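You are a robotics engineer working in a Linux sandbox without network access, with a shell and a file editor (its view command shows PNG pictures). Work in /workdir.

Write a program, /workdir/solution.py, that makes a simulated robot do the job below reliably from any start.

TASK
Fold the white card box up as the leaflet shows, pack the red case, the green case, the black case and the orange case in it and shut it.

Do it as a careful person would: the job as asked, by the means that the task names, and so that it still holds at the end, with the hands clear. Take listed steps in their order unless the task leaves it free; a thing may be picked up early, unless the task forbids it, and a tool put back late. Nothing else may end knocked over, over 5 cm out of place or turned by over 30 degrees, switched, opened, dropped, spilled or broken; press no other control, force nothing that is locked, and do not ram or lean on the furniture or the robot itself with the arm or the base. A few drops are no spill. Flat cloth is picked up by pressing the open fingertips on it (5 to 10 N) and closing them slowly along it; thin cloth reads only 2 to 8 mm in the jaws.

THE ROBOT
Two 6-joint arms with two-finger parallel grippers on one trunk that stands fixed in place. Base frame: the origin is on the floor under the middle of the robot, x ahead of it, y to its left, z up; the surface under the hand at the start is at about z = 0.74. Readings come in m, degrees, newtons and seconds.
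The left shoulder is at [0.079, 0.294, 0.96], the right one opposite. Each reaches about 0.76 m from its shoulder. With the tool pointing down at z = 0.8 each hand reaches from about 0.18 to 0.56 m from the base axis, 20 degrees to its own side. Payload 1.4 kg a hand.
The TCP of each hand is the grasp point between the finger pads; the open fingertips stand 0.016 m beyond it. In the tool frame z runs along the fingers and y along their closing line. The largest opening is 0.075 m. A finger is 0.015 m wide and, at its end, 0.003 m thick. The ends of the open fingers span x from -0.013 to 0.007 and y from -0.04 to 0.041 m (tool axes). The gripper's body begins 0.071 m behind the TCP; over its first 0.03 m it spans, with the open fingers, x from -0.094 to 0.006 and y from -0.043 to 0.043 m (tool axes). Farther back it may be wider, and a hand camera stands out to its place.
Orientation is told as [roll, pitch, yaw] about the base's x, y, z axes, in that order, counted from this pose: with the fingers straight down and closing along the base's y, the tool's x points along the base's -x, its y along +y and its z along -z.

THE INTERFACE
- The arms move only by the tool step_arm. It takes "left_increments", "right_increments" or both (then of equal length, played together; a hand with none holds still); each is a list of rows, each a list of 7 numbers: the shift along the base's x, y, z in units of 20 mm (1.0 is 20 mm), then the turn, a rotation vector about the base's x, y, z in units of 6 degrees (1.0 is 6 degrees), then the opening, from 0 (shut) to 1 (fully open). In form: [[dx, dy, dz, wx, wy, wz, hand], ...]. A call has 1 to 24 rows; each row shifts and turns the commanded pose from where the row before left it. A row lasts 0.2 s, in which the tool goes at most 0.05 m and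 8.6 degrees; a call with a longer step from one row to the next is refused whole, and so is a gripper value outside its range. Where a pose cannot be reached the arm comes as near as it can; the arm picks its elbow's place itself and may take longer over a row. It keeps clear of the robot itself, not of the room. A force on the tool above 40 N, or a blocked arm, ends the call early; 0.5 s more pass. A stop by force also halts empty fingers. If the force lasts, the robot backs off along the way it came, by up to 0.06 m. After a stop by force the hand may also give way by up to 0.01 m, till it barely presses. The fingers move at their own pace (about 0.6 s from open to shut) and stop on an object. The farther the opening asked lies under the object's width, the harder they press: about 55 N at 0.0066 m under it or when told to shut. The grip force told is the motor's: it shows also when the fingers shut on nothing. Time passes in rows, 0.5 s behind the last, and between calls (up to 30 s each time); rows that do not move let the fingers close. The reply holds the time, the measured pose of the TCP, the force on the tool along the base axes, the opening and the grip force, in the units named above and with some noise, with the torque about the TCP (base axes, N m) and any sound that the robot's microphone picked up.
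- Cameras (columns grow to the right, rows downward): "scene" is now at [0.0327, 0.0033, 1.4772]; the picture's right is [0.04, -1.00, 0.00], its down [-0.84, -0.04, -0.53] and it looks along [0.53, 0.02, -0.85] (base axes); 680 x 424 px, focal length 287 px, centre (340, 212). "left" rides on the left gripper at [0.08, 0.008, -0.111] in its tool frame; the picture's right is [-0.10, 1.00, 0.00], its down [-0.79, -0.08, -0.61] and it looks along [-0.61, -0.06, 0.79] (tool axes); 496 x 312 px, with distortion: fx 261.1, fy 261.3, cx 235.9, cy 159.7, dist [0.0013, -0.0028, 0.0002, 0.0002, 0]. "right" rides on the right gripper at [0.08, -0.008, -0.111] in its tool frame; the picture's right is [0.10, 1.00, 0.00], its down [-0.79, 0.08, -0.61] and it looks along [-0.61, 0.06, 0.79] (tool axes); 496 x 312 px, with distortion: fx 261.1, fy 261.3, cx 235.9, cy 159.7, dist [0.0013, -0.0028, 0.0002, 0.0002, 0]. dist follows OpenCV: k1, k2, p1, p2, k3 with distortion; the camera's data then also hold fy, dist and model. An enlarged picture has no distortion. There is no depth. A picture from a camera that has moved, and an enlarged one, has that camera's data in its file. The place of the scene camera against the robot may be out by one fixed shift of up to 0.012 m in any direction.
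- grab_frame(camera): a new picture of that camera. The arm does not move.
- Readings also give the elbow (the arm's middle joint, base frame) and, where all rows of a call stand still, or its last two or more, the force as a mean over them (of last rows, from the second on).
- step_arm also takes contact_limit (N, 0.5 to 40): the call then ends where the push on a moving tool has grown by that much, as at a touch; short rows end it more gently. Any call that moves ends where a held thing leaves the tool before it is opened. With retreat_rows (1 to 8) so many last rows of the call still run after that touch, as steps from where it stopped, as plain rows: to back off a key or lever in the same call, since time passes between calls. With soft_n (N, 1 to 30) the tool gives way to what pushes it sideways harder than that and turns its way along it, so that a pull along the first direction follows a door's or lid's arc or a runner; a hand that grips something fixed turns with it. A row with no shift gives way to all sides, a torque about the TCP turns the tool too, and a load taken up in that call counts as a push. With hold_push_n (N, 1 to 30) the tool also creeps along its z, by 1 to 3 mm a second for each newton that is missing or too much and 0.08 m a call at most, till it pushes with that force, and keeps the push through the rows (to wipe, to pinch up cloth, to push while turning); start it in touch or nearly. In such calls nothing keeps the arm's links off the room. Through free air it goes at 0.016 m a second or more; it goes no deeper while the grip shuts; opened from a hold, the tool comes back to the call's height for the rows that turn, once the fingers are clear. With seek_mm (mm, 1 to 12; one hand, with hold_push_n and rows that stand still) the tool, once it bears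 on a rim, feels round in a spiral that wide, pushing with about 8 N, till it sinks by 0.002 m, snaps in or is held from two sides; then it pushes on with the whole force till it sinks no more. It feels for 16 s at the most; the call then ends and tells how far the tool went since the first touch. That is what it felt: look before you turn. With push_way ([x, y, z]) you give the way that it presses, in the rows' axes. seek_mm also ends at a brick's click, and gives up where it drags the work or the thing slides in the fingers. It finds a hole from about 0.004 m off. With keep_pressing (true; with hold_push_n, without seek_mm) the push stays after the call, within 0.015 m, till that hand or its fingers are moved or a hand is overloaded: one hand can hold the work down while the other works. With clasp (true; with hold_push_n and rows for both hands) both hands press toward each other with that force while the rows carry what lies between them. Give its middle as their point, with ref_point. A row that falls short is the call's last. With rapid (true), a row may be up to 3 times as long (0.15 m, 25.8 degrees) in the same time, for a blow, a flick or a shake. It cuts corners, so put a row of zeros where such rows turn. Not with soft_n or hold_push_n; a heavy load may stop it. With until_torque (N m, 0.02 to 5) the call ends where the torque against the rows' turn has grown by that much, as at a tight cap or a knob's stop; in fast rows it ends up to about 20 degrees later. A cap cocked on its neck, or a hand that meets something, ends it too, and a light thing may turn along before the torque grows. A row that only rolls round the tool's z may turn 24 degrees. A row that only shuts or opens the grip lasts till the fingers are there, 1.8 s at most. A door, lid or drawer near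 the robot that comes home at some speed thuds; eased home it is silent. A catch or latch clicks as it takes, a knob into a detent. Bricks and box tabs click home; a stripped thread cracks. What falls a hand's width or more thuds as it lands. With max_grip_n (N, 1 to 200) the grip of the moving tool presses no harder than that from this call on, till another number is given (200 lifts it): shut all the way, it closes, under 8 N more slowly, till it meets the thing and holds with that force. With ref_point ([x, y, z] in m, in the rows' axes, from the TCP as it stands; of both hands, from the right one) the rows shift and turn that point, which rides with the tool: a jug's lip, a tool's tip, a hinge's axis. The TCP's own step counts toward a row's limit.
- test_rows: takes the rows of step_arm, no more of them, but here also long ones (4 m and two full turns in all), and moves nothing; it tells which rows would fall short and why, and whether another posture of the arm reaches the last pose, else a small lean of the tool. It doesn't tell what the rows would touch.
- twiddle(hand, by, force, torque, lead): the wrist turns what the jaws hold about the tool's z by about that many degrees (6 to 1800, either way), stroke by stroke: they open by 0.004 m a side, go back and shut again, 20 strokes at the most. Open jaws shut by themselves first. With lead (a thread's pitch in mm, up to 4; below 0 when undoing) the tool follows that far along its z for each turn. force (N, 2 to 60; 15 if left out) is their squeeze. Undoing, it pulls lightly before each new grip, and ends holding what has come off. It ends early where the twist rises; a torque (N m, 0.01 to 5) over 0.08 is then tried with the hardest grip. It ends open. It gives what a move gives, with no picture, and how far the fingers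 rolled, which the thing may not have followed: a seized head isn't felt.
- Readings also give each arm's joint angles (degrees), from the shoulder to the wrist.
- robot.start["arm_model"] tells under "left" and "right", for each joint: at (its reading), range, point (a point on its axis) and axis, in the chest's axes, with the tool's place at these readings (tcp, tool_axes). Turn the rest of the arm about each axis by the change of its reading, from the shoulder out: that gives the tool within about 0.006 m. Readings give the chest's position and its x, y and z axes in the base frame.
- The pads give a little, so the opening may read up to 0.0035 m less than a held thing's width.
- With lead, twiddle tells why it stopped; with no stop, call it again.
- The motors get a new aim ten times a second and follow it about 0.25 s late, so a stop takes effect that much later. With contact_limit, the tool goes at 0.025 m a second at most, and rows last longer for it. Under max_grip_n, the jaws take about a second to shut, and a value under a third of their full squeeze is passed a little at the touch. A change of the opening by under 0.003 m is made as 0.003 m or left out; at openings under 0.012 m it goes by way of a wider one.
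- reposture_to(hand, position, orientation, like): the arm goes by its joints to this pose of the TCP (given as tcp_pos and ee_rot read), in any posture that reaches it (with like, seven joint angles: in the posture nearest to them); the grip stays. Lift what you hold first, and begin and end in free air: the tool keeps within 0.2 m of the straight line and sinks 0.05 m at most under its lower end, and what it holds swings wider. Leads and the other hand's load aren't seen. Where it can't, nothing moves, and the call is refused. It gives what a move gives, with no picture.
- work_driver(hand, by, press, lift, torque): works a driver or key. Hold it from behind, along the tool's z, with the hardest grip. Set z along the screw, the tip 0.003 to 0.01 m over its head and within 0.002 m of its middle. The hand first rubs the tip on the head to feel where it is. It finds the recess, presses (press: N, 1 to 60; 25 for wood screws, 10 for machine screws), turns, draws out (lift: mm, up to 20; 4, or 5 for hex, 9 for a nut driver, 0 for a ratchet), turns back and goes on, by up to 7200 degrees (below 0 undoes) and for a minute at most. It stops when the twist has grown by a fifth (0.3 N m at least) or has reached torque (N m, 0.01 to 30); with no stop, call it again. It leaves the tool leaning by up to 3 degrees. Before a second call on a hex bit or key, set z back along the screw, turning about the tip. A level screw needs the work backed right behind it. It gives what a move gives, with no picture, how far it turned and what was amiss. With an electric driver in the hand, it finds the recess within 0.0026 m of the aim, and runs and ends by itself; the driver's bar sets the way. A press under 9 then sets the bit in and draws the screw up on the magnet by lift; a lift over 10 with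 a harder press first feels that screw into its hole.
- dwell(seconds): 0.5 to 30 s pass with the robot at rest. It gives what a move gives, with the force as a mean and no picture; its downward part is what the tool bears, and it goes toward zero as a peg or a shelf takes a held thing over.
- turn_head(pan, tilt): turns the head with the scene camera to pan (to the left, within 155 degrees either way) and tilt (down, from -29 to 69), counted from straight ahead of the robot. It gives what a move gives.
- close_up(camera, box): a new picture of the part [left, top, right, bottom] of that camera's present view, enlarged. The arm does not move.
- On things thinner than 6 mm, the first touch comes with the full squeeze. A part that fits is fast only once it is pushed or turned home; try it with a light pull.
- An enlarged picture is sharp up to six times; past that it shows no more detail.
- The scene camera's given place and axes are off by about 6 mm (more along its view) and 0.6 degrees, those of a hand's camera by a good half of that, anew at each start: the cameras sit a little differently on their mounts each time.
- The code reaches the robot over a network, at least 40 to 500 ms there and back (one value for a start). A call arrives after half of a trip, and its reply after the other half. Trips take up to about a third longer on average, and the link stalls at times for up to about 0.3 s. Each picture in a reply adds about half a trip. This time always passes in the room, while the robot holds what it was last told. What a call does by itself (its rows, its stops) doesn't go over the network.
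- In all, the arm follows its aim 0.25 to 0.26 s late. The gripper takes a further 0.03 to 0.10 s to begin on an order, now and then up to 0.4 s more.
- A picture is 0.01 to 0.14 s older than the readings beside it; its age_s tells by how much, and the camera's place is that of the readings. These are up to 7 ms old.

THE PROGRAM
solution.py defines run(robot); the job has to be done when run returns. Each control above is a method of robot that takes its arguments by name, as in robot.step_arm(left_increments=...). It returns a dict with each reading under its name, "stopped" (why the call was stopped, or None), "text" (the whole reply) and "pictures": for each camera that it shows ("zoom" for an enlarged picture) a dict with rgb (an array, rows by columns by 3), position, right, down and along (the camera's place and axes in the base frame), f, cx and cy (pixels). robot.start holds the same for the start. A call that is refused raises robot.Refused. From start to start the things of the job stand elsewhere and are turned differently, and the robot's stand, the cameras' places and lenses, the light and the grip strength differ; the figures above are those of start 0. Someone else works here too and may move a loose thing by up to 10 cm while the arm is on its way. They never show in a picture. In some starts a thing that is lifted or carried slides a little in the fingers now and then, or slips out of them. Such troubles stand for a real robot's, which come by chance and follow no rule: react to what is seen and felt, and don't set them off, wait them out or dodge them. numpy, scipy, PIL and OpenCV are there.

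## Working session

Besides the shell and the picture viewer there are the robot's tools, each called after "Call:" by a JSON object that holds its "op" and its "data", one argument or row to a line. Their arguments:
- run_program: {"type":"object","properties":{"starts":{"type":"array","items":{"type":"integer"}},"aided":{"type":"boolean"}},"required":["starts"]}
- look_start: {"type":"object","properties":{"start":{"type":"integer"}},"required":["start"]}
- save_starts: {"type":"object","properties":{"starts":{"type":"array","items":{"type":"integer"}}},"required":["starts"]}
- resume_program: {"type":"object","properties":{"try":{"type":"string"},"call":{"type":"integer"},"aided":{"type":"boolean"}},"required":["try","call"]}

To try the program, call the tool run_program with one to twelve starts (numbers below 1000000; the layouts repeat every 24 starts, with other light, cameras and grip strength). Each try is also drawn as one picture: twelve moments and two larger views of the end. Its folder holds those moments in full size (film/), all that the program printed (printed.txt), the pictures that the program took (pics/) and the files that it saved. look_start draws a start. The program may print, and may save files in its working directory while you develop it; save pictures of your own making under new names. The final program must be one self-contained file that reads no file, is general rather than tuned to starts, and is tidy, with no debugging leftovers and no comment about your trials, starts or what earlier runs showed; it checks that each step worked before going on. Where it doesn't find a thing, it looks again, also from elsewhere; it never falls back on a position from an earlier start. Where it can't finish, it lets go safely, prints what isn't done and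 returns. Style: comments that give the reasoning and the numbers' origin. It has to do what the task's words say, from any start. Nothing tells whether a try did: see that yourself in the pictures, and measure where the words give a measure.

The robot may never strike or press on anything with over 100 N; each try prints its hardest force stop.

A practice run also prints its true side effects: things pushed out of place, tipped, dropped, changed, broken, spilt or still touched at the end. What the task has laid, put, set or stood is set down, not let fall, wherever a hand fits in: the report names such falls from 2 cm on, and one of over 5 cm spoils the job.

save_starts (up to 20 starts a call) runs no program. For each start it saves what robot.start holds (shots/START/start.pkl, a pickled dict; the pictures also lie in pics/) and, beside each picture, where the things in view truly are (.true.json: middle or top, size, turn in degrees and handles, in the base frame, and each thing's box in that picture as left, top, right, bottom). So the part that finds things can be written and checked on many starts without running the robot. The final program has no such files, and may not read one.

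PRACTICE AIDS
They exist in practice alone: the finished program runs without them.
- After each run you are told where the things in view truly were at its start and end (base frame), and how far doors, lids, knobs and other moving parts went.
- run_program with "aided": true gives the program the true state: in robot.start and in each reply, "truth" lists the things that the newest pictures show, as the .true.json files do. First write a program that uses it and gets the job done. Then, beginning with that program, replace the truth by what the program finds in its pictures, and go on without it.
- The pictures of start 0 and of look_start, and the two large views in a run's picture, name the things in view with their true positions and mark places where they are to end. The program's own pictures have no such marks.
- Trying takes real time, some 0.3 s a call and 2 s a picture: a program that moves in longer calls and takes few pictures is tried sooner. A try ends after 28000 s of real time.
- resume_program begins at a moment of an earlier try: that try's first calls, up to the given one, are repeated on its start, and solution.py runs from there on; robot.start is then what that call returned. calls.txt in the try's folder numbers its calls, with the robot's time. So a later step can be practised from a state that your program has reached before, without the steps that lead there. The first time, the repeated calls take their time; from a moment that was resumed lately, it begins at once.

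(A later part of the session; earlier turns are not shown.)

```bash
cd /workdir; ls src; wc -l src/*; cat src/a_kin.py src/b_move.py
```

```text
a_kin.py
b_move.py
c_see.py
d_cal.py
e_model.py
f_plan.py
g_fold.py
h_ears.py
i_carry.py
j_wall.py
x0.py
x1.py
z_dev.py
  129 src/a_kin.py
  177 src/b_move.py
  171 src/c_see.py
  126 src/d_cal.py
   62 src/e_model.py
  131 src/f_plan.py
  149 src/g_fold.py
   63 src/h_ears.py
   68 src/i_carry.py
   42 src/j_wall.py
    0 src/x0.py
   12 src/x1.py
   84 src/z_dev.py
 1214 total
import cv2
import numpy as np
from scipy import ndimage as ndi
from scipy.optimize import least_squares
from scipy.spatial.transform import Rotation

rad, deg = np.radians, np.degrees
HANDS = ("left", "right")
SIDE = {"left": 1, "right": -1}
TABLE = 0.74


class Trouble(Exception):
    """A step that could not be done."""


# ---------------------------------------------------------------- geometry

def rot_x(a):
    c, s = np.cos(a), np.sin(a)
    return np.array([[1, 0, 0], [0, c, -s], [0, s, c]])


def rot_y(a):
    c, s = np.cos(a), np.sin(a)
    return np.array([[c, 0, s], [0, 1, 0], [-s, 0, c]])


def rot_z(a):
    c, s = np.cos(a), np.sin(a)
    return np.array([[c, -s, 0], [s, c, 0], [0, 0, 1]])


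def turn(vector):
    return cv2.Rodrigues(np.asarray(vector, float))[0]


def turn_vector(R):
    return Rotation.from_matrix(R).as_rotvec()


def unit(v):
    return np.asarray(v, float) / np.linalg.norm(v)


def wrap(a, period=2 * np.pi):
    return (a + period / 2) % period - period / 2


DOWN = np.diag([-1.0, 1.0, -1.0])


def from_angles(roll, pitch, yaw):
    """Tool axes for an orientation as the readings give it."""
    return rot_z(rad(yaw)) @ rot_y(rad(pitch)) @ rot_x(rad(roll)) @ DOWN


# ---------------------------------------------------------------- the arms
# Link lengths and joint ranges are those of robot.start["arm_model"], without its idle third
# joint. Poses in this program are those of the middle of the fingers' end, not of the TCP.

LOW = rad([-148, -88, 2, -88, 2, -118])
HIGH = rad([173, 118, 175, 88, 178, 118])
LEVEL = np.array([[0.0, 0, 1], [0, 1, 0], [-1, 0, 0]])   # tool axes of the straight wrist
TIP = np.array([0.001, 0, 0.016])                        # the fingers' end, from the TCP
WRIST = np.array([0.045, 0, 0.1823])                     # the fingers' end, from the wrist
GAP = 0.075


def chain(hand, q):
    """Points and axes of the six joints, then place and axes of the fingers' end."""
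    s = SIDE[hand]
    R1 = rot_z(-s * q[0])
    R2 = R1 @ rot_y(q[1])
    R3 = R2 @ rot_y(q[2] - np.pi / 2)
    R4 = R3 @ rot_y(q[3])
    R5 = R4 @ rot_z(s * (q[4] - np.pi / 2))
    R = R5 @ rot_x(-s * q[5]) @ LEVEL
    points = np.cumsum([[0.06, 0.3 * s, 0.96], R1 @ [0.02, 0, 0], R2 @ [0, 0, 0.264],
                        R3 @ [0.245, 0, 0.06], R4 @ [0.074, 0, 0], [0, 0, 0]], axis=0)
    axes = np.array([[0, 0, -s], R1[:, 1], R1[:, 1], R1[:, 1], s * R4[:, 2], -s * R5[:, 0]])
    return points, axes, points[5] + R @ WRIST, R


def forward(hand, q):
    return chain(hand, q)[2:]


def inverse(hand, p, R):
    """Joint angles with the elbow up, or None where the arm is too short."""
    s = SIDE[hand]
    w = p - R @ WRIST - [0.06, 0.3 * s, 0.96]
    swing = np.arctan2(w[1], w[0])
    M = rot_z(-swing) @ R @ LEVEL.T
    pitch = np.arctan2(-M[2, 0], M[0, 0])
    out, up = np.hypot(w[0], w[1]) - 0.02 - 0.074 * np.cos(pitch), w[2] + 0.074 * np.sin(pitch)
    upper, fore = 0.264, np.hypot(0.245, 0.06)
    c = (out ** 2 + up ** 2 - upper ** 2 - fore ** 2) / (2 * upper * fore)
    if abs(c) > 1:
        return None
    bend = np.arccos(c)
    shoulder = np.arctan2(out, up) - np.arctan2(fore * np.sin(bend), upper + fore * c)
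    elbow = bend + np.arctan2(0.06, 0.245)
    return np.array([-s * swing, shoulder, elbow, pitch - shoulder - elbow + np.pi / 2,
                     np.pi / 2 + s * np.arcsin(np.clip(M[1, 0], -1, 1)),
                     -s * np.arctan2(-M[1, 2], M[1, 1])])


def spare(hand, p, R):
    """Degrees left to the nearest joint limit; a nearly straight elbow counts as one."""
    q = inverse(hand, p, R)
    if q is None:
        return -90.0
    return deg(min((q - LOW).min(), (HIGH - q).min(), q[2] - rad(22)))


def jacobian(hand, q):
    points, axes, p, _ = chain(hand, q)
    return np.cross(axes, p - points).T


def sag(hand, q):
    """The two wrist hinges give 0.8 degrees per N m under the gripper's weight."""
    points, axes, _, R = chain(hand, q)
    out = np.zeros(6)
    for j in (3, 4):
        lever = 1.05 * (points[5] - points[j]) + 0.7 * 0.07 * R[:, 2]
        out[j] = rad(0.8) * axes[j] @ np.cross(lever, [0, 0, -9.81])
    return out


# ---------------------------------------------------------------- motion

STIFFNESS = np.array([80.0, 80, 80, 10, 10, 10])        # N m per radian, from pressing on a table
GIVE = rad([0, 0, 0, 0.8, 0.8, 0.8])                    # per N m: what the wrist gives unread
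FRICTION = rad([0.25, 0.62, 0.40, 0.25, 0.35, 0.35])    # how far a moving joint trails its command


class Way:
    """A waypoint: place and axes of the fingers' end, opening (m), push on the work (N)."""

    def __init__(self, p=None, R=None, gap=None, push=(0, 0, 0), twist=(0, 0, 0)):
        self.p = None if p is None else np.array(p, float)
        self.R, self.gap, self.push, self.twist = R, gap, np.array(push, float), np.array(twist, float)

    def after(self, last):
        return Way(last.p if self.p is None else self.p, last.R if self.R is None else self.R,
                   last.gap if self.gap is None else self.gap, self.push, self.twist)

    def toward(self, other, t):
        return Way(self.p + t * (other.p - self.p), turn(t * turn_vector(other.R @ self.R.T)) @ self.R,
                   self.gap + t * (other.gap - self.gap), self.push + t * (other.push - self.push),
                   self.twist + t * (other.twist - self.twist))


def bending(hand, q, way):
    """How far the command must lie beyond the joints for the push and twist of a waypoint."""
    points, axes, p, _ = chain(hand, q)
    return (np.cross(axes, p - points) @ way.push + axes @ way.twist) * (1 / STIFFNESS + GIVE)


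class Arm:
    """One arm: where it truly is, and the commands that bring it to a true pose."""

    def __init__(self, hand, reply):
        self.hand = hand
        self.offset = np.zeros(6)      # true joint angles less their readings
        self.droop = np.zeros(6)       # readings less commands, apart from friction
        self.read(reply)
        self.restart()

    def read(self, reply):
        R = from_angles(*reply[self.hand + "_ee_rot"])
        self.told = (np.array(reply[self.hand + "_tcp_pos"]) + R @ TIP, R)
        self.q = inverse(self.hand, *self.told)
        if self.q is None:
            self.q = rad(np.delete(reply[self.hand + "_joint angles"], 2))
        self.gap = reply[self.hand + "_opening"]
        self.force = np.array(reply[self.hand + "_wrist_force"])

    def restart(self):
        """At the start and after a stop the robot's command is the pose that it reads."""
        self.command, self.q_command = self.told, self.q.copy()
        self.q_aim, self.way = self.q.copy(), np.zeros(6)
        self.goal = Way(*self.pose(), min(self.gap, GAP))

    def pose(self):
        return forward(self.hand, self.q + self.offset + sag(self.hand, self.q) + GIVE * self.torque())

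    def torque(self):
        return STIFFNESS * (self.q - self.q_command - self.droop + self.way * FRICTION)

    def reading_for(self, p, R):
        q = inverse(self.hand, p, R)
        if q is None or (q < LOW).any() or (q > HIGH).any():
            raise Trouble(f"the {self.hand} hand can't reach {np.round(p, 3)}")
        return q - self.offset - sag(self.hand, q)

    def row(self, goal):
        """The row that leads on to goal, with friction and the wanted push allowed for."""
        q = self.reading_for(goal.p, goal.R)
        self.way = np.clip(self.way + (q - self.q_aim) / rad(0.15), -1, 1)
        self.q_aim, self.goal = q, goal
        return self.row_to(q + self.way * FRICTION - self.droop + bending(self.hand, q, goal))

    def row_to(self, q):
        self.q_command = np.clip(q, LOW + 0.005, HIGH - 0.005)
        (p0, R0), (p, R) = self.command, forward(self.hand, self.q_command)
        self.command = (p, R)
        shift, spin = (p - R @ TIP) - (p0 - R0 @ TIP), turn_vector(R @ R0.T)
        return [*(shift / 0.02).tolist(), *(deg(spin) / 6).tolist(), float(np.clip(self.goal.gap / GAP, 0, 1))]

    def miss(self):
        return self.pose()[0] - self.goal.p

    def force_for(self, shift):
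        """The push that bends the arm by this shift of the fingers' end."""
        J = jacobian(self.hand, self.q)
        return np.linalg.solve(J * (1 / STIFFNESS + GIVE) @ J.T, shift)

    def load(self):
        """The force on the fingers' end, from how far the joints are bent off their command."""
        weight = 1 / (STIFFNESS * FRICTION)
        return np.linalg.lstsq(jacobian(self.hand, self.q).T * weight[:, None], self.torque() * weight, rcond=None)[0]


class Body:
    """Both arms, moved together along waypoints."""

    def __init__(self, robot):
        self.robot = robot
        self.arm = {h: Arm(h, robot.start) for h in HANDS}

    def send(self, rows, **options):
        count = len(next(iter(rows.values())))
        size = int(np.ceil(count / np.ceil(count / 24)))
        for i in range(0, count, size):
            reply = self.robot.step_arm(**{h + "_increments": r[i:i + size] for h, r in rows.items()}, **options)
            self.reply = reply
            for arm in self.arm.values():
                arm.read(reply)
            short = [line for line in reply["text"].split("\n") if "out of reach" in line]
            if reply["stopped"] or short:
                for h in rows:
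                    self.arm[h].restart()
                raise Trouble(f"a move was cut short: {reply['stopped'] or short[0]}")

    def move(self, paths, step=0.015, spin=5.0, rest=0, **options):
        """Straight lines through each hand's waypoints, step (m) and spin (degrees) a row at most."""
        paths = {h: [p] if isinstance(p, Way) else p for h, p in paths.items()}
        last = {h: self.arm[h].goal for h in paths}
        goals = {h: [] for h in paths}
        for i in range(max(map(len, paths.values()))):
            ends = {h: p[i].after(last[h]) if i < len(p) else last[h] for h, p in paths.items()}
            count = max(max(np.linalg.norm(e.p - last[h].p) / step,
                            deg(np.linalg.norm(turn_vector(e.R @ last[h].R.T))) / spin,
                            np.linalg.norm(e.push - last[h].push) / 3,
                            abs(e.gap - last[h].gap) / 0.025, 1) for h, e in ends.items())
            count = int(np.ceil(count - 1e-6))
            for h, e in ends.items():
                goals[h] += [last[h].toward(e, (k + 1) / count) for k in range(count)]
            last = ends
        for h in paths:
            for g in goals[h]:
                self.arm[h].reading_for(g.p, g.R)
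        self.send({h: [self.arm[h].row(g) for g in goals[h] + goals[h][-1:] * rest] for h in paths}, **options)

    def travel(self, paths, **options):
        """A brisk move through free air; the miss at its end tells how the arm droops."""
        self.move(paths, step=0.03, spin=6.0, **options)
        for h in paths:
            arm = self.arm[h]
            arm.droop += 0.35 * np.clip(arm.q - arm.q_aim, -0.03, 0.03)

    def follow(self, paths, limit, within=0.003, tries=2, step=0.008, extra=None):
        """Waypoints against a load known only roughly: a miss adds to the push, up to limit (N)."""
        extra = extra or {h: np.zeros(3) for h in paths}
        for ways in zip(*paths.values()):
            for _ in range(tries):
                self.move({h: Way(w.p, w.R, w.gap, w.push + extra[h]) for h, w in zip(paths, ways)}, step=step)
                for h, w in zip(paths, ways):
                    push = w.push + extra[h] - 0.7 * self.arm[h].force_for(self.arm[h].miss())
                    extra[h] = push * min(1, limit / np.linalg.norm(push)) - w.push
                    self.trace(h)
                if all(np.linalg.norm(self.arm[h].miss()) < within for h in paths):
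                    break
        return extra

    def trace(self, hand):
        pass

    def settle(self, hands, within=0.0015, tries=3):
        """Take up what is left of the miss, in free air."""
        for _ in range(tries):
            rows = {}
            for h in hands:
                arm = self.arm[h]
                if np.linalg.norm(arm.miss()) > within:
                    error = arm.q_aim - arm.q
                    way = np.where(abs(error) > rad(0.2), np.sign(error), arm.way)
                    q = arm.q_command + np.where(way * arm.way < 0, (way - arm.way) * FRICTION * 0.8, 0)
                    arm.way = way
                    rows[h] = [arm.row_to(q + np.where(abs(error) > rad(0.12), 0.8 * error, 0))]
            if not rows:
                return
            self.send(rows)
```

```bash
cd /workdir; cat src/c_see.py src/d_cal.py src/e_model.py
```

```text
# ---------------------------------------------------------------- the box
# Box frame: origin on the table under the middle of the floor, x toward the lid, y to the left,
# z up. The outline is the left half of the flat blank in mm, measured on an enlarged picture.

HALF = np.array([
    (-151.5, 0), (-151.5, 30.2), (-154.6, 32), (-154.6, 63), (-151.5, 65.5), (-151.5, 80.8), (-111.5, 84),
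    (-104.7, 84), (-104.7, 87), (-58.5, 87), (-58.5, 90), (-113, 90), (-113, 117.8), (-93.3, 127.5),
    (-58.5, 127.5), (-58.5, 129.5), (58.5, 129.5), (58.5, 127.5), (89, 127.5), (108.8, 117.6), (108.8, 90),
    (58.5, 90), (58.5, 86.5), (104.7, 86.5), (104.7, 82.5), (111.5, 82.5), (112.3, 88.7), (116.5, 95.2),
    (125, 103), (135.5, 109.8), (149, 116.6), (197, 116.6), (210.3, 82.5), (216.5, 82.5), (216.5, 77.3),
    (251.3, 65), (251.3, 0)]) / 1000
OUTLINE = np.vstack([HALF, (HALF * [1, -1])[-2:0:-1]])
CARD = 0.003      # height of the flat card's upper face


def rim_points(polygon, step=0.004, shortest=0.008, trim=0.003):
    """Points along a polygon's sides, and the outward normals there."""
    x, y = polygon.T
    sense = np.sign(np.sum(x * np.roll(y, -1) - y * np.roll(x, -1)))
    points, normals = [], []
    for a, b in zip(polygon, np.roll(polygon, -1, 0)):
        length = np.linalg.norm(b - a)
        if length >= shortest:
            t = (b - a) / length
            for s in np.linspace(trim, length - trim, int((length - 2 * trim) / step) + 1):
                points.append(a + t * s)
                normals.append(sense * np.array([t[1], -t[0]]))
    return np.array(points), np.array(normals)


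def blank_rim():
    """The blank's rim against the table, without the narrow slits beside the ears."""
    p, n = rim_points(OUTLINE)
    keep = ~((abs(abs(p[:, 1]) - 0.088) < 0.004) & (abs(n[:, 1]) > 0.9) & (p[:, 0] < 0.11))
    return np.c_[p, np.full(len(p), CARD)][keep], np.c_[n, np.zeros(len(n))][keep]


class Frame:
    """A place and turn on the table."""

    def __init__(self, x, y, yaw):
        self.x, self.y, self.yaw = x, y, wrap(yaw)
        self.origin, self.R = np.array([x, y, TABLE]), rot_z(yaw)

    def __call__(self, *point):
        return self.origin + np.asarray(point[0] if len(point) == 1 else point, float) @ self.R.T

    def local(self, point):
        return (np.asarray(point) - self.origin) @ self.R

    def __repr__(self):
        return f"({self.x:.4f}, {self.y:.4f}, {deg(self.yaw):.1f} deg)"


# ---------------------------------------------------------------- pictures

class View:
    """A picture and the camera that took it."""

    def __init__(self, picture):
        self.rgb = picture["rgb"]
        self.smooth = cv2.GaussianBlur(self.rgb.astype(np.float32), (0, 0), 0.7)
        self.place = np.array(picture["position"], float)
        u, _, v = np.linalg.svd(np.array([picture["right"], picture["down"], picture["along"]]).T)
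        self.axes = u @ v
        self.f = np.array([picture["f"], picture.get("fy", picture["f"])])
        self.centre = np.array([picture["cx"], picture["cy"]])
        self.dist = picture.get("dist")

    def pixel(self, points, place=None, axes=None):
        d = (np.asarray(points) - (self.place if place is None else place)) @ (self.axes if axes is None else axes)
        depth = np.maximum(d[..., 2], 1e-3)
        x, y = d[..., 0] / depth, d[..., 1] / depth
        if self.dist is not None:
            k1, k2, p1, p2, k3 = self.dist
            r = np.minimum(x * x + y * y, 2.0)
            g = 1 + r * (k1 + r * (k2 + r * k3))
            x, y = x * g + 2 * p1 * x * y + p2 * (r + 2 * x * x), y * g + p1 * (r + 2 * y * y) + 2 * p2 * x * y
        return np.stack([x, y], -1) * self.f + self.centre

    def inside(self, uv, border=4):
        return ((uv > border) & (uv < np.array(self.rgb.shape[1::-1]) - border)).all(-1)

    def colour(self, uv):
        uv = (uv - 0.5).astype(np.float32)
        return cv2.remap(self.smooth, uv[..., 0], uv[..., 1], cv2.INTER_LINEAR)

    def top_view(self, x, y, z):
        """The picture laid on a level grid; what lies outside it is black."""
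        X, Y = np.meshgrid(x, y, indexing="ij")
        return self.colour(self.pixel(np.stack([X, Y, np.full_like(X, z)], -1)))

    def rim(self, points, normals, reach):
        """Seek the step from card to table across each rim point: found?, pixel, pixel normal."""
        uv = self.pixel(points)
        along = self.pixel(points + 0.001 * np.cross(normals, [0, 0, 1.0])) - uv
        n = along[:, ::-1] * [1, -1]
        n /= np.linalg.norm(n, axis=1)[:, None] + 1e-9
        n *= np.sign((n * (self.pixel(points + 0.001 * normals) - uv)).sum(1))[:, None]
        t = np.arange(-reach - 3, reach + 3.01, 0.5)
        profile = self.colour(uv[:, None] + n[:, None] * t[None, :, None])
        drop = np.zeros(profile.shape[:2])
        drop[:, 2:-2] = profile[:, :-4, 0] - profile[:, 4:, 0]
        valid = drop * (blueness(np.roll(profile, -6, 1)) > 0.12)
        valid[:, :6] = valid[:, -6:] = 0
        k, i = np.clip(valid.argmax(1), 1, len(t) - 2), np.arange(len(uv))
        a, b, c = drop[i, k - 1], drop[i, k], drop[i, k + 1]
        peak = t[k] + 0.5 * np.clip(0.5 * (a - c) / np.minimum(a - 2 * b + c, -1e-6), -1, 1)
        return self.inside(uv) & (valid[i, k] > 12), uv + n * peak[:, None], n


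def blueness(rgb):
    """About 0.35 on the blue table and near 0 on card, arms and walls."""
    return (rgb[..., 2] - rgb[..., 0]) / (rgb[..., 2] + rgb[..., 0] + 10)


def find_blank(view):
    """Slide and turn the outline over a top view: card inside it, table around it."""
    cell = 0.004
    x, y = np.arange(-0.05, 1.0, cell), np.arange(-0.65, 0.65, cell)
    top = view.top_view(x, y, TABLE + CARD)
    table = blueness(top) > 0.17
    card = ~table & (top[..., 0] > 2.0 * np.median(top[table][:, 0]))
    seen = card.astype(np.float32) - table
    half, best = 68, (-1, None)
    for yaw in rad(np.arange(0, 360, 3)):
        shape = np.zeros((2 * half + 1,) * 2, np.uint8)
        corners = (OUTLINE - [0.05, 0]) @ rot_z(yaw)[:2, :2].T / cell + half
        cv2.fillPoly(shape, [np.round(corners[:, ::-1] * 16).astype(np.int32)], 1, shift=4)
        ring = cv2.dilate(shape, np.ones((7, 7), np.uint8)) - shape
        band = shape - cv2.erode(shape, np.ones((7, 7), np.uint8))
        pattern = (0.2 * shape / shape.sum() + 0.4 * band / band.sum() - 0.4 * ring / ring.sum()).astype(np.float32)
        _, score, _, (j, i) = cv2.minMaxLoc(cv2.matchTemplate(seen, pattern, cv2.TM_CCORR))
        if score > best[0]:
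            best = (score, Frame(x[i + half] - 0.05 * np.cos(yaw), y[j + half] - 0.05 * np.sin(yaw), yaw))
    return best


def fit_camera(view, frame, reaches):
    """Move the view's camera till the blank's rim fits; gives the number of points that agree."""
    points, normals = blank_rim()
    points, normals = frame(points), normals @ frame.R.T
    for reach in reaches:
        found, uv, n = view.rim(points, normals, reach)
        if found.sum() < 30:
            return 0

        def misses(x):
            seen = view.pixel(points[found], view.place + x[:3], turn(x[3:]) @ view.axes)
            return np.r_[((seen - uv[found]) * n[found]).sum(1), x[:3] / 0.02, x[3:] / 0.1]

        fit = least_squares(misses, np.zeros(6), loss="cauchy", f_scale=max(0.4, reach / 6), x_scale=0.01)
        view.place, view.axes = view.place + fit.x[:3], turn(fit.x[3:]) @ view.axes
    view.spread = np.linalg.inv(fit.jac.T @ fit.jac) * 0.4 ** 2
    return int((abs(fit.fun[:-6]) < 0.7).sum())


def finger_apex(view, guess):
    """The outermost point of a dark fingertip that stands before the white card."""
    scale = view.f[0] / 261
    x0, y0 = np.maximum(guess - 26 * scale, 0).astype(int)
    x1, y1 = (guess + 26 * scale).astype(int)
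    grey = cv2.resize(view.smooth[y0:y1, x0:x1].mean(2), None, fx=4, fy=4, interpolation=cv2.INTER_CUBIC)
    dark, light = np.percentile(grey, [3, 70])
    parts, _ = ndi.label(grey < (dark + light) / 2)
    rows, columns = np.nonzero(parts == np.bincount(parts[-1], minlength=2)[1:].argmax() + 1)
    if len(rows) == 0 or light < 1.6 * dark:
        return None
    return np.array([x0 + (columns[rows < rows.min() + 6 * scale].mean() + 0.5) / 4, y0 + rows.min() / 4])


# ---------------------------------------------------------------- finding one's place

APEX = np.array([[0.006, 0.0385, -0.0005], [0.006, -0.0385, -0.0005]])   # open fingertips in a hand picture
PARK = {h: (np.array([0.27, 0.40 * SIDE[h], 0.93]), DOWN) for h in HANDS}


class Eyes(Body):
    """The body with its cameras, and the calibration of both on the flat blank."""

    def __init__(self, robot):
        super().__init__(robot)
        self.mount = {}
        for h in HANDS:
            view, (p, R) = View(robot.start["pictures"][h]), self.arm[h].told
            self.mount[h] = ((view.place - p) @ R, R.T @ view.axes)
        self.scene_error = np.zeros(6)
        self.overview = self.corrected(View(robot.start["pictures"]["scene"]), "scene")

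    def corrected(self, view, camera):
        if camera == "scene":
            view.place = view.place + self.scene_error[:3]
            view.axes = turn(self.scene_error[3:]) @ view.axes
        else:
            p, R = self.arm[camera].pose()
            view.place, view.axes = p + R @ self.mount[camera][0], R @ self.mount[camera][1]
        return view

    def look(self, camera, box=None):
        if box is None:
            picture = self.robot.grab_frame(camera=camera)["pictures"][camera]
        else:
            picture = self.robot.close_up(camera=camera, box=[int(b) for b in box])["pictures"]["zoom"]
        view = self.corrected(View(picture), camera)
        if camera == "scene" and box is None:
            self.overview = view
        return view

    def look_at(self, points, border=6):
        """An enlarged scene picture that holds these points."""
        uv = self.overview.pixel(np.atleast_2d(points))
        size = np.array(self.overview.rgb.shape[1::-1])
        middle, half = (uv.min(0) + uv.max(0)) / 2, (uv.max(0) - uv.min(0)) / 2 + border
        half = size * min(max((half / size).max(), 1 / 12), 0.5)
        middle = np.clip(middle, half, size - half)
        return self.look("scene", np.r_[middle - half, middle + half])

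    def park(self, hands=HANDS):
        self.travel({h: Way(*PARK[h]) for h in hands})

    def calibrate(self):
        """Joint offsets, camera mounts and the blank's place, from views of the flat blank."""
        score, frame = find_blank(self.look("scene"))
        print('blank', score, frame)
        scene = self.look_at(frame(np.c_[OUTLINE, np.zeros(len(OUTLINE))]), 10)
        told = (scene.place, scene.axes)
        print('scene', fit_camera(scene, frame, (14, 8, 4, 3)))
        shots, tips = [], {}
        for h in HANDS:
            s = SIDE[h]
            middle = frame(0.03, 0, 0)
            for i, (yaw, pitch, roll, height) in enumerate([(-30, -10, 0, .10), (0, -5, 22, .12), (20, -22, -10, .11), (-45, -25, -15, .13), (-85, -10, 0, .11), (-70, -5, 25, .13), (-40, 12, 0, .12)]):
                R = from_angles(s * roll, pitch, s * yaw)
                sight = R @ self.mount[h][1] @ unit([0, -0.2, 1])
                eye = middle + sight * (height + 0.12) / sight[2]
                p = eye - R @ self.mount[h][0]
                toward = unit([0.06 - p[0], 0.3 * s - p[1], 0])
                while spare(h, p, R) < 8 and np.linalg.norm(p[:2] - middle[:2]) < 0.2:
                    p = p + 0.01 * toward
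                if spare(h, p, R) < 8:
                    continue
                self.travel({h: Way(p, R, GAP)})
                view = self.look(h)
                count = fit_camera(view, frame, (30, 15, 8, 4, 3))
                print(h, i, count, p, self.arm[h].miss() * 1000)
                if count > 60:
                    shots.append((h, self.arm[h].q, self.arm[h].way.copy(), frame.local(view.place), frame.R.T @ view.axes, view.spread))
                if h not in tips:
                    view = self.look(h, (140, 100, 340, 225))
                    p, R = self.arm[h].pose()
                    found = [finger_apex(view, uv) for uv in view.pixel(p + APEX @ R.T)]
                    if all(uv is not None for uv in found):
                        tips[h] = (np.array(found) - view.centre) / view.f
            self.park([h])
        self.raw = (shots, tips, dict(self.mount), frame)
        x = solve_calibration(shots, tips, self.mount, frame)
        for h, part in zip(HANDS, x[:24].reshape(2, 12)):
            self.arm[h].offset = part[:6]
            self.mount[h] = (self.mount[h][0] + part[6:9], turn(part[9:]) @ self.mount[h][1])
            self.arm[h].goal = Way(*self.arm[h].pose(), self.arm[h].goal.gap)
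        self.box = Frame(*x[24:27])
        place, axes = self.box(frame.local(scene.place)), self.box.R @ frame.R.T @ scene.axes
        self.scene_error = np.r_[place - told[0], turn_vector(axes @ told[1].T)]
        print('box', self.box, 'scene', self.scene_error[:3] * 1000, deg(self.scene_error[3:]))


def solve_calibration(shots, tips, mounts, frame):
    def misses(x, raw=False):
        box, out, plain = Frame(*x[24:27]), [], []
        parts = dict(zip(HANDS, x[:24].reshape(2, 12)))
        eye = {h: (mounts[h][0] + parts[h][6:9], turn(parts[h][9:]) @ mounts[h][1]) for h in HANDS}
        for (h, q, way, place, axes, _), weight in zip(shots, weights):
            p, R = forward(h, q + parts[h][:6] + sag(h, q))
            miss = np.r_[p + R @ eye[h][0] - box(place), turn_vector(R @ eye[h][1] @ (box.R @ axes).T)]
            out.append(weight @ miss)
            plain.append(np.r_[miss[:3] * 1000, deg(miss[3:])])
        for h, seen in tips.items():
            d = (APEX - eye[h][0]) @ eye[h][1]
            out.append((d[:, :2] / d[:, 2:] - seen).ravel() / 0.002)
        if raw:
            return np.array(plain), out[len(shots):]
        prior = np.r_[np.full(6, 0.03), np.full(3, 0.004), np.full(3, 0.007)]
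        return np.r_[np.concatenate(out), x[:24] / np.r_[prior, prior]]

    weights = []
    for h, q, _, place, _, spread in shots:
        points, axes, _, _ = chain(h, q)
        play = np.c_[np.cross(axes, frame(place) - points), axes].T * rad([0.15, 0.08, 0.08, 0.1, 0.1, 0.1])
        weights.append(np.linalg.cholesky(np.linalg.inv(spread + play @ play.T + np.diag([3e-4] * 3 + [1e-3] * 3) ** 2)).T)
    fit = least_squares(misses, np.r_[np.zeros(24), frame.x, frame.y, frame.yaw], loss="soft_l1", f_scale=2, x_scale=0.01)
    plain, tip = misses(fit.x, True)
    print('cal rms', plain.std(0), tip)
    for part in fit.x[:24].reshape(2, 12):
        print('  ', deg(part[:6]), part[6:9] * 1000, deg(part[9:]))
    return fit.x


# ---------------------------------------------------------------- the box's panels
# Each panel: parent, middle of its crease, the way it extends from there, and its outline when
# flat (mm). The creases lie in the middle of the card's thickness.

def mirrored(half):
    return half + [(u, -v) for u, v in half[::-1]]


def box_panels():
    panels = {
        "floor": (None, (0, 0), (1, 0), mirrored([(-61.5, 86.5), (61.5, 86.5)])),
        "front wall": ("floor", (-61.5, 0), (-1, 0), mirrored([(-104.5, 87), (-61.5, 87)])),
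        "wall top": ("front wall", (-104.5, 0), (-1, 0), mirrored([(-111.5, 84), (-104.5, 84)])),
        "inner wall": ("wall top", (-111.5, 0), (-1, 0), mirrored([(-151.5, 80.8), (-111.5, 84)])),
        "back wall": ("floor", (61.5, 0), (1, 0), mirrored([(61.5, 86.5), (104.5, 86.5)])),
        "lid": ("back wall", (104.5, 0), (1, 0), mirrored([(104.5, 82.5), (216.5, 82.5)])),
        "flap": ("lid", (216.5, 0), (1, 0), mirrored([(216.5, 77.3), (251.3, 65)]))}
    for name, s in SIDE.items():
        for part, (parent, crease, out, outline) in {
            "side": ("floor", (0, 86.5), (0, 1), [(-58.5, 86.5), (-58.5, 129.5), (58.5, 129.5), (58.5, 86.5)]),
            "front ear": (name + " side", (-58.5, 108.7), (-1, 0),
                          [(-58.5, 90), (-113, 90), (-113, 117.8), (-93.3, 127.5), (-58.5, 127.5)]),
            "back ear": (name + " side", (58.5, 108.7), (1, 0),
                         [(58.5, 127.5), (89, 127.5), (108.8, 117.6), (108.8, 90), (58.5, 90)]),
            "wing": ("lid", (173, 82.5), (0, 1), [(111.5, 82.5), (116.5, 95.2), (125, 103), (135.5, 109.8),
                                                  (149, 116.6), (197, 116.6), (210.3, 82.5)])}.items():
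            flip = np.array([1, s])
            panels[f"{name} {part}"] = (parent, crease * flip, out * flip, outline * flip)
    return {name: (parent, np.r_[crease, 1.5] / 1000, np.r_[out, 0.0], np.c_[outline, np.full(len(outline), 1.5)] / 1000)
            for name, (parent, crease, out, outline) in panels.items()}


PANELS = box_panels()


def family(name):
    """A panel and all that hang on it."""
    return [name] + [n for child in PANELS if PANELS[child][0] == name for n in family(child)]


def folding(name, angles):
    """Turn and shift that take a panel from the flat blank to its place at these crease angles."""
    parent, crease, out, _ = PANELS[name]
    if parent is None:
        return np.eye(3), np.zeros(3)
    R, t = folding(parent, angles)
    bend = turn(np.cross(out, [0, 0, 1.0]) * rad(angles.get(name, 0)))
    return R @ bend, R @ (crease - bend @ crease) + t


def folded(name, points, angles):
    R, t = folding(name, angles)
    return points @ R.T + t


def standing_edges(angles, leave=()):
    """Points along the panels' edges that stand clear of the table, in the box frame."""
    points = np.vstack([folded(name, np.c_[(p := rim_points(outline[:, :2], 0.008, 0.004, 0)[0]), np.full(len(p), CARD / 2)], angles)
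                        for name, (_, _, _, outline) in PANELS.items() if name not in leave])
    return points[points[:, 2] > 0.006]
```

```bash
cd /workdir; cat src/f_plan.py src/g_fold.py
```

```text
# ---------------------------------------------------------------- keeping clear

def balls(hand, way):
    """Balls (centres, radii) that cover the arm at a waypoint, apart from the fingers' ends."""
    q = inverse(hand, way.p, way.R)
    joints = chain(hand, q)[0]
    g = way.gap * 500
    on_tool = np.array([(-45, 0, -112, 50), (-45, 0, -150, 38), (80, 0, -127, 24), (35, 0, -125, 14)] + [
        ball for s in (1, -1) for ball in
        [(-10, s * (g + 3), -25, 16), (-22, s * (g + 8), -55, 28), (-40, s * (g + 8), -95, 32)]]) / 1000
    links = [joints[a] + t * (joints[a + 1] - joints[a]) for a, ts in ((1, (0.6,)), (2, (0, .2, .4, .6, .8)), (3, (0, .5, 1)))
             for t in ts]
    return np.vstack([way.p + on_tool[:, :3] @ way.R.T, links]), np.r_[on_tool[:, 3], np.full(len(links), 0.04)]


def apart(a, b):
    return (np.linalg.norm(a[0][:, None] - b[0], axis=2) - a[1][:, None] - b[1]).min()


def finger_room(way, points):
    """About how far the nearest of these points is from the hand."""
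    if len(points) == 0:
        return 1.0
    x, y, z = ((points - way.p) @ way.R).T
    y, back = abs(y) - way.gap / 2, -z
    thickness = np.interp(back, [0, 0.028, 0.08], [0.002, 0.007, 0.025])
    finger = np.max([z, x - 0.007, (-0.005 - back - x) * 0.7, -0.09 - x, y - thickness, -y], axis=0)
    body = np.max([0.085 - back, x - 0.01, -0.096 - x, y - 0.04], axis=0)
    camera = np.linalg.norm(np.c_[x - 0.08, y + way.gap / 2, z + 0.127], axis=1) - 0.026
    return min(finger.min(), body.min(), camera.min())


def room(hand, way, points=()):
    """The least margin (m) to joint limits, the robot's own plate, the table and these points."""
    joints = spare(hand, way.p, way.R) - 2
    if joints < 0:
        return -1.0
    centres, radii = balls(hand, way)
    plate = np.hypot(np.maximum(centres[:, 0] - 0.155, 0), np.maximum(centres[:, 2] - 0.895, 0)) - radii
    table = (centres[:, 2] - radii)[:4] - TABLE - 0.025
    return min(joints * 0.002, plate.min(), table.min(), finger_room(way, points))


def tool_at(point, R, gap=0.0, finger=0, push=(0, 0, 0)):
    """The waypoint that puts the lowest corner of a fingertip (0: of both, shut) at a point."""
    corner = np.array([-0.006 * np.clip(R[2, 0] / 0.1, -1, 1), finger * gap / 2, 0])
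    return Way(point - R @ corner, R, gap, push)


def other(hand):
    return HANDS[hand == "left"]


class Hands(Eyes):
    """Moves from place to place, and the hold on the box."""

    angles = {}

    def obstacles(self, leave=()):
        return self.box(standing_edges(self.angles, leave))

    def safe_height(self):
        return max(TABLE + 0.06, self.obstacles()[:, 2].max(initial=0) + 0.035)

    def swing(self, hand, a, b):
        """Waypoints from a to b with the joints turning evenly."""
        qa, qb = inverse(hand, a.p, a.R), inverse(hand, b.p, b.R)
        count = int(deg(abs(qb - qa).max()) / 5) + 1
        ways = []
        for t in np.arange(1, count + 1) / count:
            p, R = forward(hand, qa + t * (qb - qa))
            p[2] = max(p[2], a.p[2] + t * (b.p[2] - a.p[2]))
            ways.append(Way(p, R, a.gap + t * (b.gap - a.gap)))
        return ways

    def raised(self, hand, way):
        """The same pose, higher than the box; drawn in toward the shoulder if the arm is too short."""
        p = np.r_[way.p[:2], max(way.p[2], self.safe_height())]
        for _ in range(20):
            if spare(hand, p, way.R) > 1:
                break
            p = p + 0.005 * unit([0.06 - p[0], 0.3 * SIDE[hand] - p[1], 0])
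        return Way(p, way.R, way.gap)

    def fly(self, hand, way):
        """Up, across and down to a waypoint, clear of the box and the other arm."""
        now = self.arm[hand].goal
        first, last = self.raised(hand, now), self.raised(hand, way)
        there = balls(other(hand), self.arm[other(hand)].goal)
        aside = Way(*PARK[hand], way.gap)
        routes = [self.swing(hand, first, last), self.swing(hand, first, aside) + self.swing(hand, aside, last)]
        margins = [min(min(apart(balls(hand, w), there), room(hand, w) + 0.002) for w in route[:-1] or route) for route in routes]
        route = routes[1] if margins[0] < min(0, margins[1]) else routes[0]
        self.travel({hand: [first] + route + [Way(way.p, way.R, way.gap)]})

    def park(self, hands=HANDS):
        """Both hands out of the head camera's way."""
        paths = {}
        for h in hands:
            first = self.raised(h, self.arm[h].goal)
            if np.linalg.norm(first.p - PARK[h][0]) > 0.01:
                paths[h] = [first] + self.swing(h, first, Way(*PARK[h], first.gap))
        if paths:
            self.travel(paths)

    def plan_hold(self, hand, spots, work):
        """The pose for pressing on one of these spots that keeps farthest from the other hand's work."""
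        points = self.obstacles()
        busy = [np.concatenate(part) for part in zip(*[balls(other(hand), w) for w in work])]
        best = (-1, None)
        for rank, spot in enumerate(spots):
            for yaw in range(-120, 121, 30):
                for roll in (-35, -20, 0, 20, 35):
                    for pitch in (-25, -12, 0, 15):
                        way = tool_at(self.box(*spot, CARD), from_angles(roll, pitch, yaw))
                        margin = min(room(hand, way, points), 0.015)
                        if margin > max(best[0] - 0.003, -0.02):
                            gap = apart(balls(hand, way), busy)
                            score = min(margin, gap) + 0.05 * min(gap, 0.05) - 2e-5 * np.hypot(roll, pitch) - 0.001 * rank
                            best = max(best, (score, way), key=lambda pair: pair[0])
        return best

    def hold(self, hand, way, force):
        """Press the box on the table with the shut fingers."""
        self.fly(hand, Way(way.p + [0, 0, 0.012], way.R, 0.0))
        self.move({hand: [way, Way(push=(0, 0, -force))]}, step=0.005)

    def let_go(self, hand):
        self.move({hand: [Way(), Way(self.arm[hand].goal.p + [0, 0, 0.01])]})


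# ---------------------------------------------------------------- folding a panel up from the table

class Crease:
    """Waypoints for one finger's inner face at a crease, in the upright plane across it."""

    def __init__(self, box, name, hand, flip, lean, along=0.0):
        _, middle, out, outline = PANELS[name]
        self.name, self.hand, self.flip, self.lean, self.along = name, hand, flip, lean, along
        self.length = max(((PANELS[n][3] - middle) @ out).max() for n in family(name))
        self.lift = 1.2 * np.ptp(outline @ np.cross([0, 0, 1], out)) / self.length
        self.table = 0.0
        self.put(box)

    def put(self, box):
        _, middle, out, _ = PANELS[self.name]
        self.site = Frame(*box(middle)[:2], box.yaw + np.arctan2(out[1], out[0]))

    def at(self, r, z, push=(0, 0), tilt=9, gap=0.045):
        R = rot_y(rad(tilt)) @ rot_x(rad(-self.flip * self.lean)) @ from_angles(0, 0, -90 * self.flip)
        return tool_at(self.site(r, self.along, z + self.table), self.site.R @ R, gap, self.flip, self.site.R @ [push[0], 0, push[1]])

    def finger(self, arm):
        """Where the working fingertip is: outward from the crease, and above the table."""
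        p, R = arm.pose()
        r, _, z = self.site.local(2 * p - tool_at(p, R, arm.goal.gap, self.flip).p)
        return r, z - self.table

    def edge(self, angle, depth=0.0, press=None):
        """The fingertip depth below the panel's edge, pressing toward the crease and lifting by friction."""
        c, s = np.cos(rad(angle)), np.sin(rad(angle))
        lift = self.lift * min(1, 0.5 + angle / 20) * (1 - angle / 500)
        push = (0, 0) if press is None else (-press * c - lift * s, -press * s + lift * c)
        return self.at(self.length * c + CARD / 2 * s - 0.1 * depth, self.length * s - depth, push)

    def over(self, angle, effort=1.0):
        """The fingertip on the outer face of a panel that is past the upright, at a fixed height."""
        z = 0.58 * self.length
        r = (z - CARD / 2) / np.tan(rad(angle)) + CARD / 2 / np.sin(rad(angle))
        return self.at(r, z, (-1.25 * effort * self.lift, 0))

    def pinch(self, angle, press=0.0, lift=0.0, slack=0.0, span=0.066):
        """One fingertip presses on the panel before the crease, the other is at the edge, slack short of it."""
        inner = np.array([self.length - span, CARD])
        outer = self.length * np.array([np.cos(rad(angle)), np.sin(rad(angle))]) + [slack, 0]
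        line = outer - inner
        way = self.at(*outer, (0, -press), -deg(np.arctan2(line[1], line[0])), np.linalg.norm(line))
        way.twist = self.site.R @ [0, -(press / 2 + lift) * line[0], 0]
        return way

    def outline(self, top):
        ways = [self.at(self.length + 0.012, 0), self.edge(40), self.edge(min(top, 90), 0.012)]
        if top < 50:
            return ways[:2]
        if self.name == "front wall":
            return ways + [self.at(0.046, 0.01, tilt=-17), self.at(0.013, 0.047, tilt=0), self.at(0.006, 0.025, tilt=0)]
        return ways + [self.over(top)]


class Folder(Hands):
    def plan_fold(self, name, spots, top, alongs=(0.0,)):
        """Choose hand and poses for a fold, and the other hand's hold."""
        points, options = self.obstacles(family(name)), []
        for hand in HANDS:
            for flip in (1, -1):
                for lean in (0, 12, 24, -12, -24):
                    for along in alongs:
                        crease = Crease(self.box, name, hand, flip, lean, along)
                        margin = min(min(room(hand, w, points) for w in crease.outline(top)), 0.012)
                        if margin > 0:
                            options.append((margin - 1e-4 * abs(lean), crease))
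        options.sort(key=lambda option: -option[0])
        best = (-1, None, None)
        for hand in HANDS:
            for score, crease in [o for o in options if o[1].hand == hand][:2]:
                margin, hold = self.plan_hold(other(hand), spots, crease.outline(top))
                if margin > 0:
                    best = max(best, (score + margin, crease, hold), key=lambda option: option[0])
        return best

    def reach_edge(self, crease, angle, depth):
        """Bring the fingertip to the edge of a panel that stands at this angle; a low one along the table."""
        hand = crease.hand
        r, z = crease.length * np.cos(rad(angle)), crease.length * np.sin(rad(angle)) - depth
        self.fly(hand, crease.at(r + 0.012, z + 0.010))
        down = -2 if z < 0.003 else 0
        self.move({hand: [crease.at(r + 0.012, z), crease.at(r + 0.010, z, (0, down))]}, step=0.005)
        if down:
            crease.table += crease.finger(self.arm[hand])[1]
        self.move({hand: crease.at(r, z, (-1, down))}, step=0.004)

    def pry(self, crease):
        """Bend a flat panel far enough that a gap stays under its edge."""
        hand, arm, length = crease.hand, self.arm[crease.hand], crease.length
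        press = min(2 + 2.7 * crease.lift, 15)
        self.reach_edge(crease, 0, 0)
        self.move({hand: crease.at(length, 0, (-press, -2))})
        print('  pry', press, crease.table * 1000, np.array(crease.finger(arm)) * 1000, arm.load() @ crease.site.R)
        for angle in range(12, 66, 6):
            self.move({hand: [crease.edge(angle - d, 0, press) for d in ((8, 4, 0) if angle == 12 else (0,))]})
            r, z = crease.finger(arm)
            print('     ', angle, np.array([r, z]) * 1000, round(deg(np.arcsin(min(1, z / length)))), arm.load() @ crease.site.R)
            if np.hypot(r, z) < length - 0.01:
                self.move({hand: [crease.at(r, z + 0.005), crease.at(length + 0.012, z + 0.005)]})
                return
            if z > length * np.sin(rad(36 if crease.name == 'wall top' else 25)):
                break
        self.move({hand: [crease.edge(4, 0, 0.7 * press), crease.at(length + 0.010, 0.004)]}, step=0.004)

    def pinch_up(self, crease, press, grip, top):
        hand, arm = crease.hand, self.arm[crease.hand]
        def show(tag):
            p, R = arm.pose(); y = R[:, 1] * crease.flip * arm.gap / 2
            print('    ', tag, (crease.site.local(p + y)[::2] * 1000).round(1), (crease.site.local(p - y)[::2] * 1000).round(1), round(arm.gap * 1000, 1), self.reply[hand + '_grip_force'], arm.force, arm.load() @ crease.site.R)
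        first = crease.pinch(0, slack=0.007)
        self.fly(hand, Way(first.p + [0, 0, 0.012], first.R, first.gap))
        self.move({hand: [first, crease.pinch(0, press, -4, 0.007)]}, step=0.004)
        show('down')
        def shut(way): way.gap = 0.0; return way
        arm.goal.gap = 0.0
        self.move({hand: shut(crease.pinch(0, press, -3))}, rest=4, max_grip_n=grip)
        show('shut')
        try:
            for part in ((0, 10, 18), (top - 8, top)):
                self.move({hand: [shut(crease.pinch(a, press, crease.lift * max(0, 1 - a / 35))) for a in part]}, spin=3)
                show(part[-1]); self.peek(crease.name)
            self.move({hand: [shut(crease.pinch(10, press, 0))]}, spin=3)
        except Trouble as e: print(e)
        self.move({hand: Way(gap=GAP, push=(0, 0, -3))})
        self.move({hand: Way(arm.goal.p + [0, 0, 0.02])})

    def lift(self, crease, start, top=80):
        """Get under the raised edge and stand the panel up."""
        hand, length = crease.hand, crease.length
        depth = min(length * np.sin(rad(start)), 0.3 * length, 0.016)
        self.reach_edge(crease, start, depth)
        ways = [crease.edge(a, depth + d, crease.lift * np.interp(a, [10, 60], [1.8, 0.3]))
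                for a, d in zip(np.linspace(start, top, 6), np.maximum(np.linspace(0, 0.012 - depth, 6), 0))]
        self.move({hand: ways[:3]}, step=0.004)
        self.trace(hand)
        self.move({hand: ways[3:]}, step=0.005)
        self.trace(hand)

    def overfold(self, crease, top):
        """Push a standing panel on to top degrees, and ease it back: let go at once, it loses some of its set."""
        self.follow({crease.hand: [crease.over(a) for a in (100, 120, top)]}, 2.2 * crease.lift, step=0.005)
        self.peek(crease.name)
        self.move({crease.hand: [crease.over(top - 8, 0.6), crease.over(100, 0.3), crease.over(60, 0)]}, step=0.003)
```

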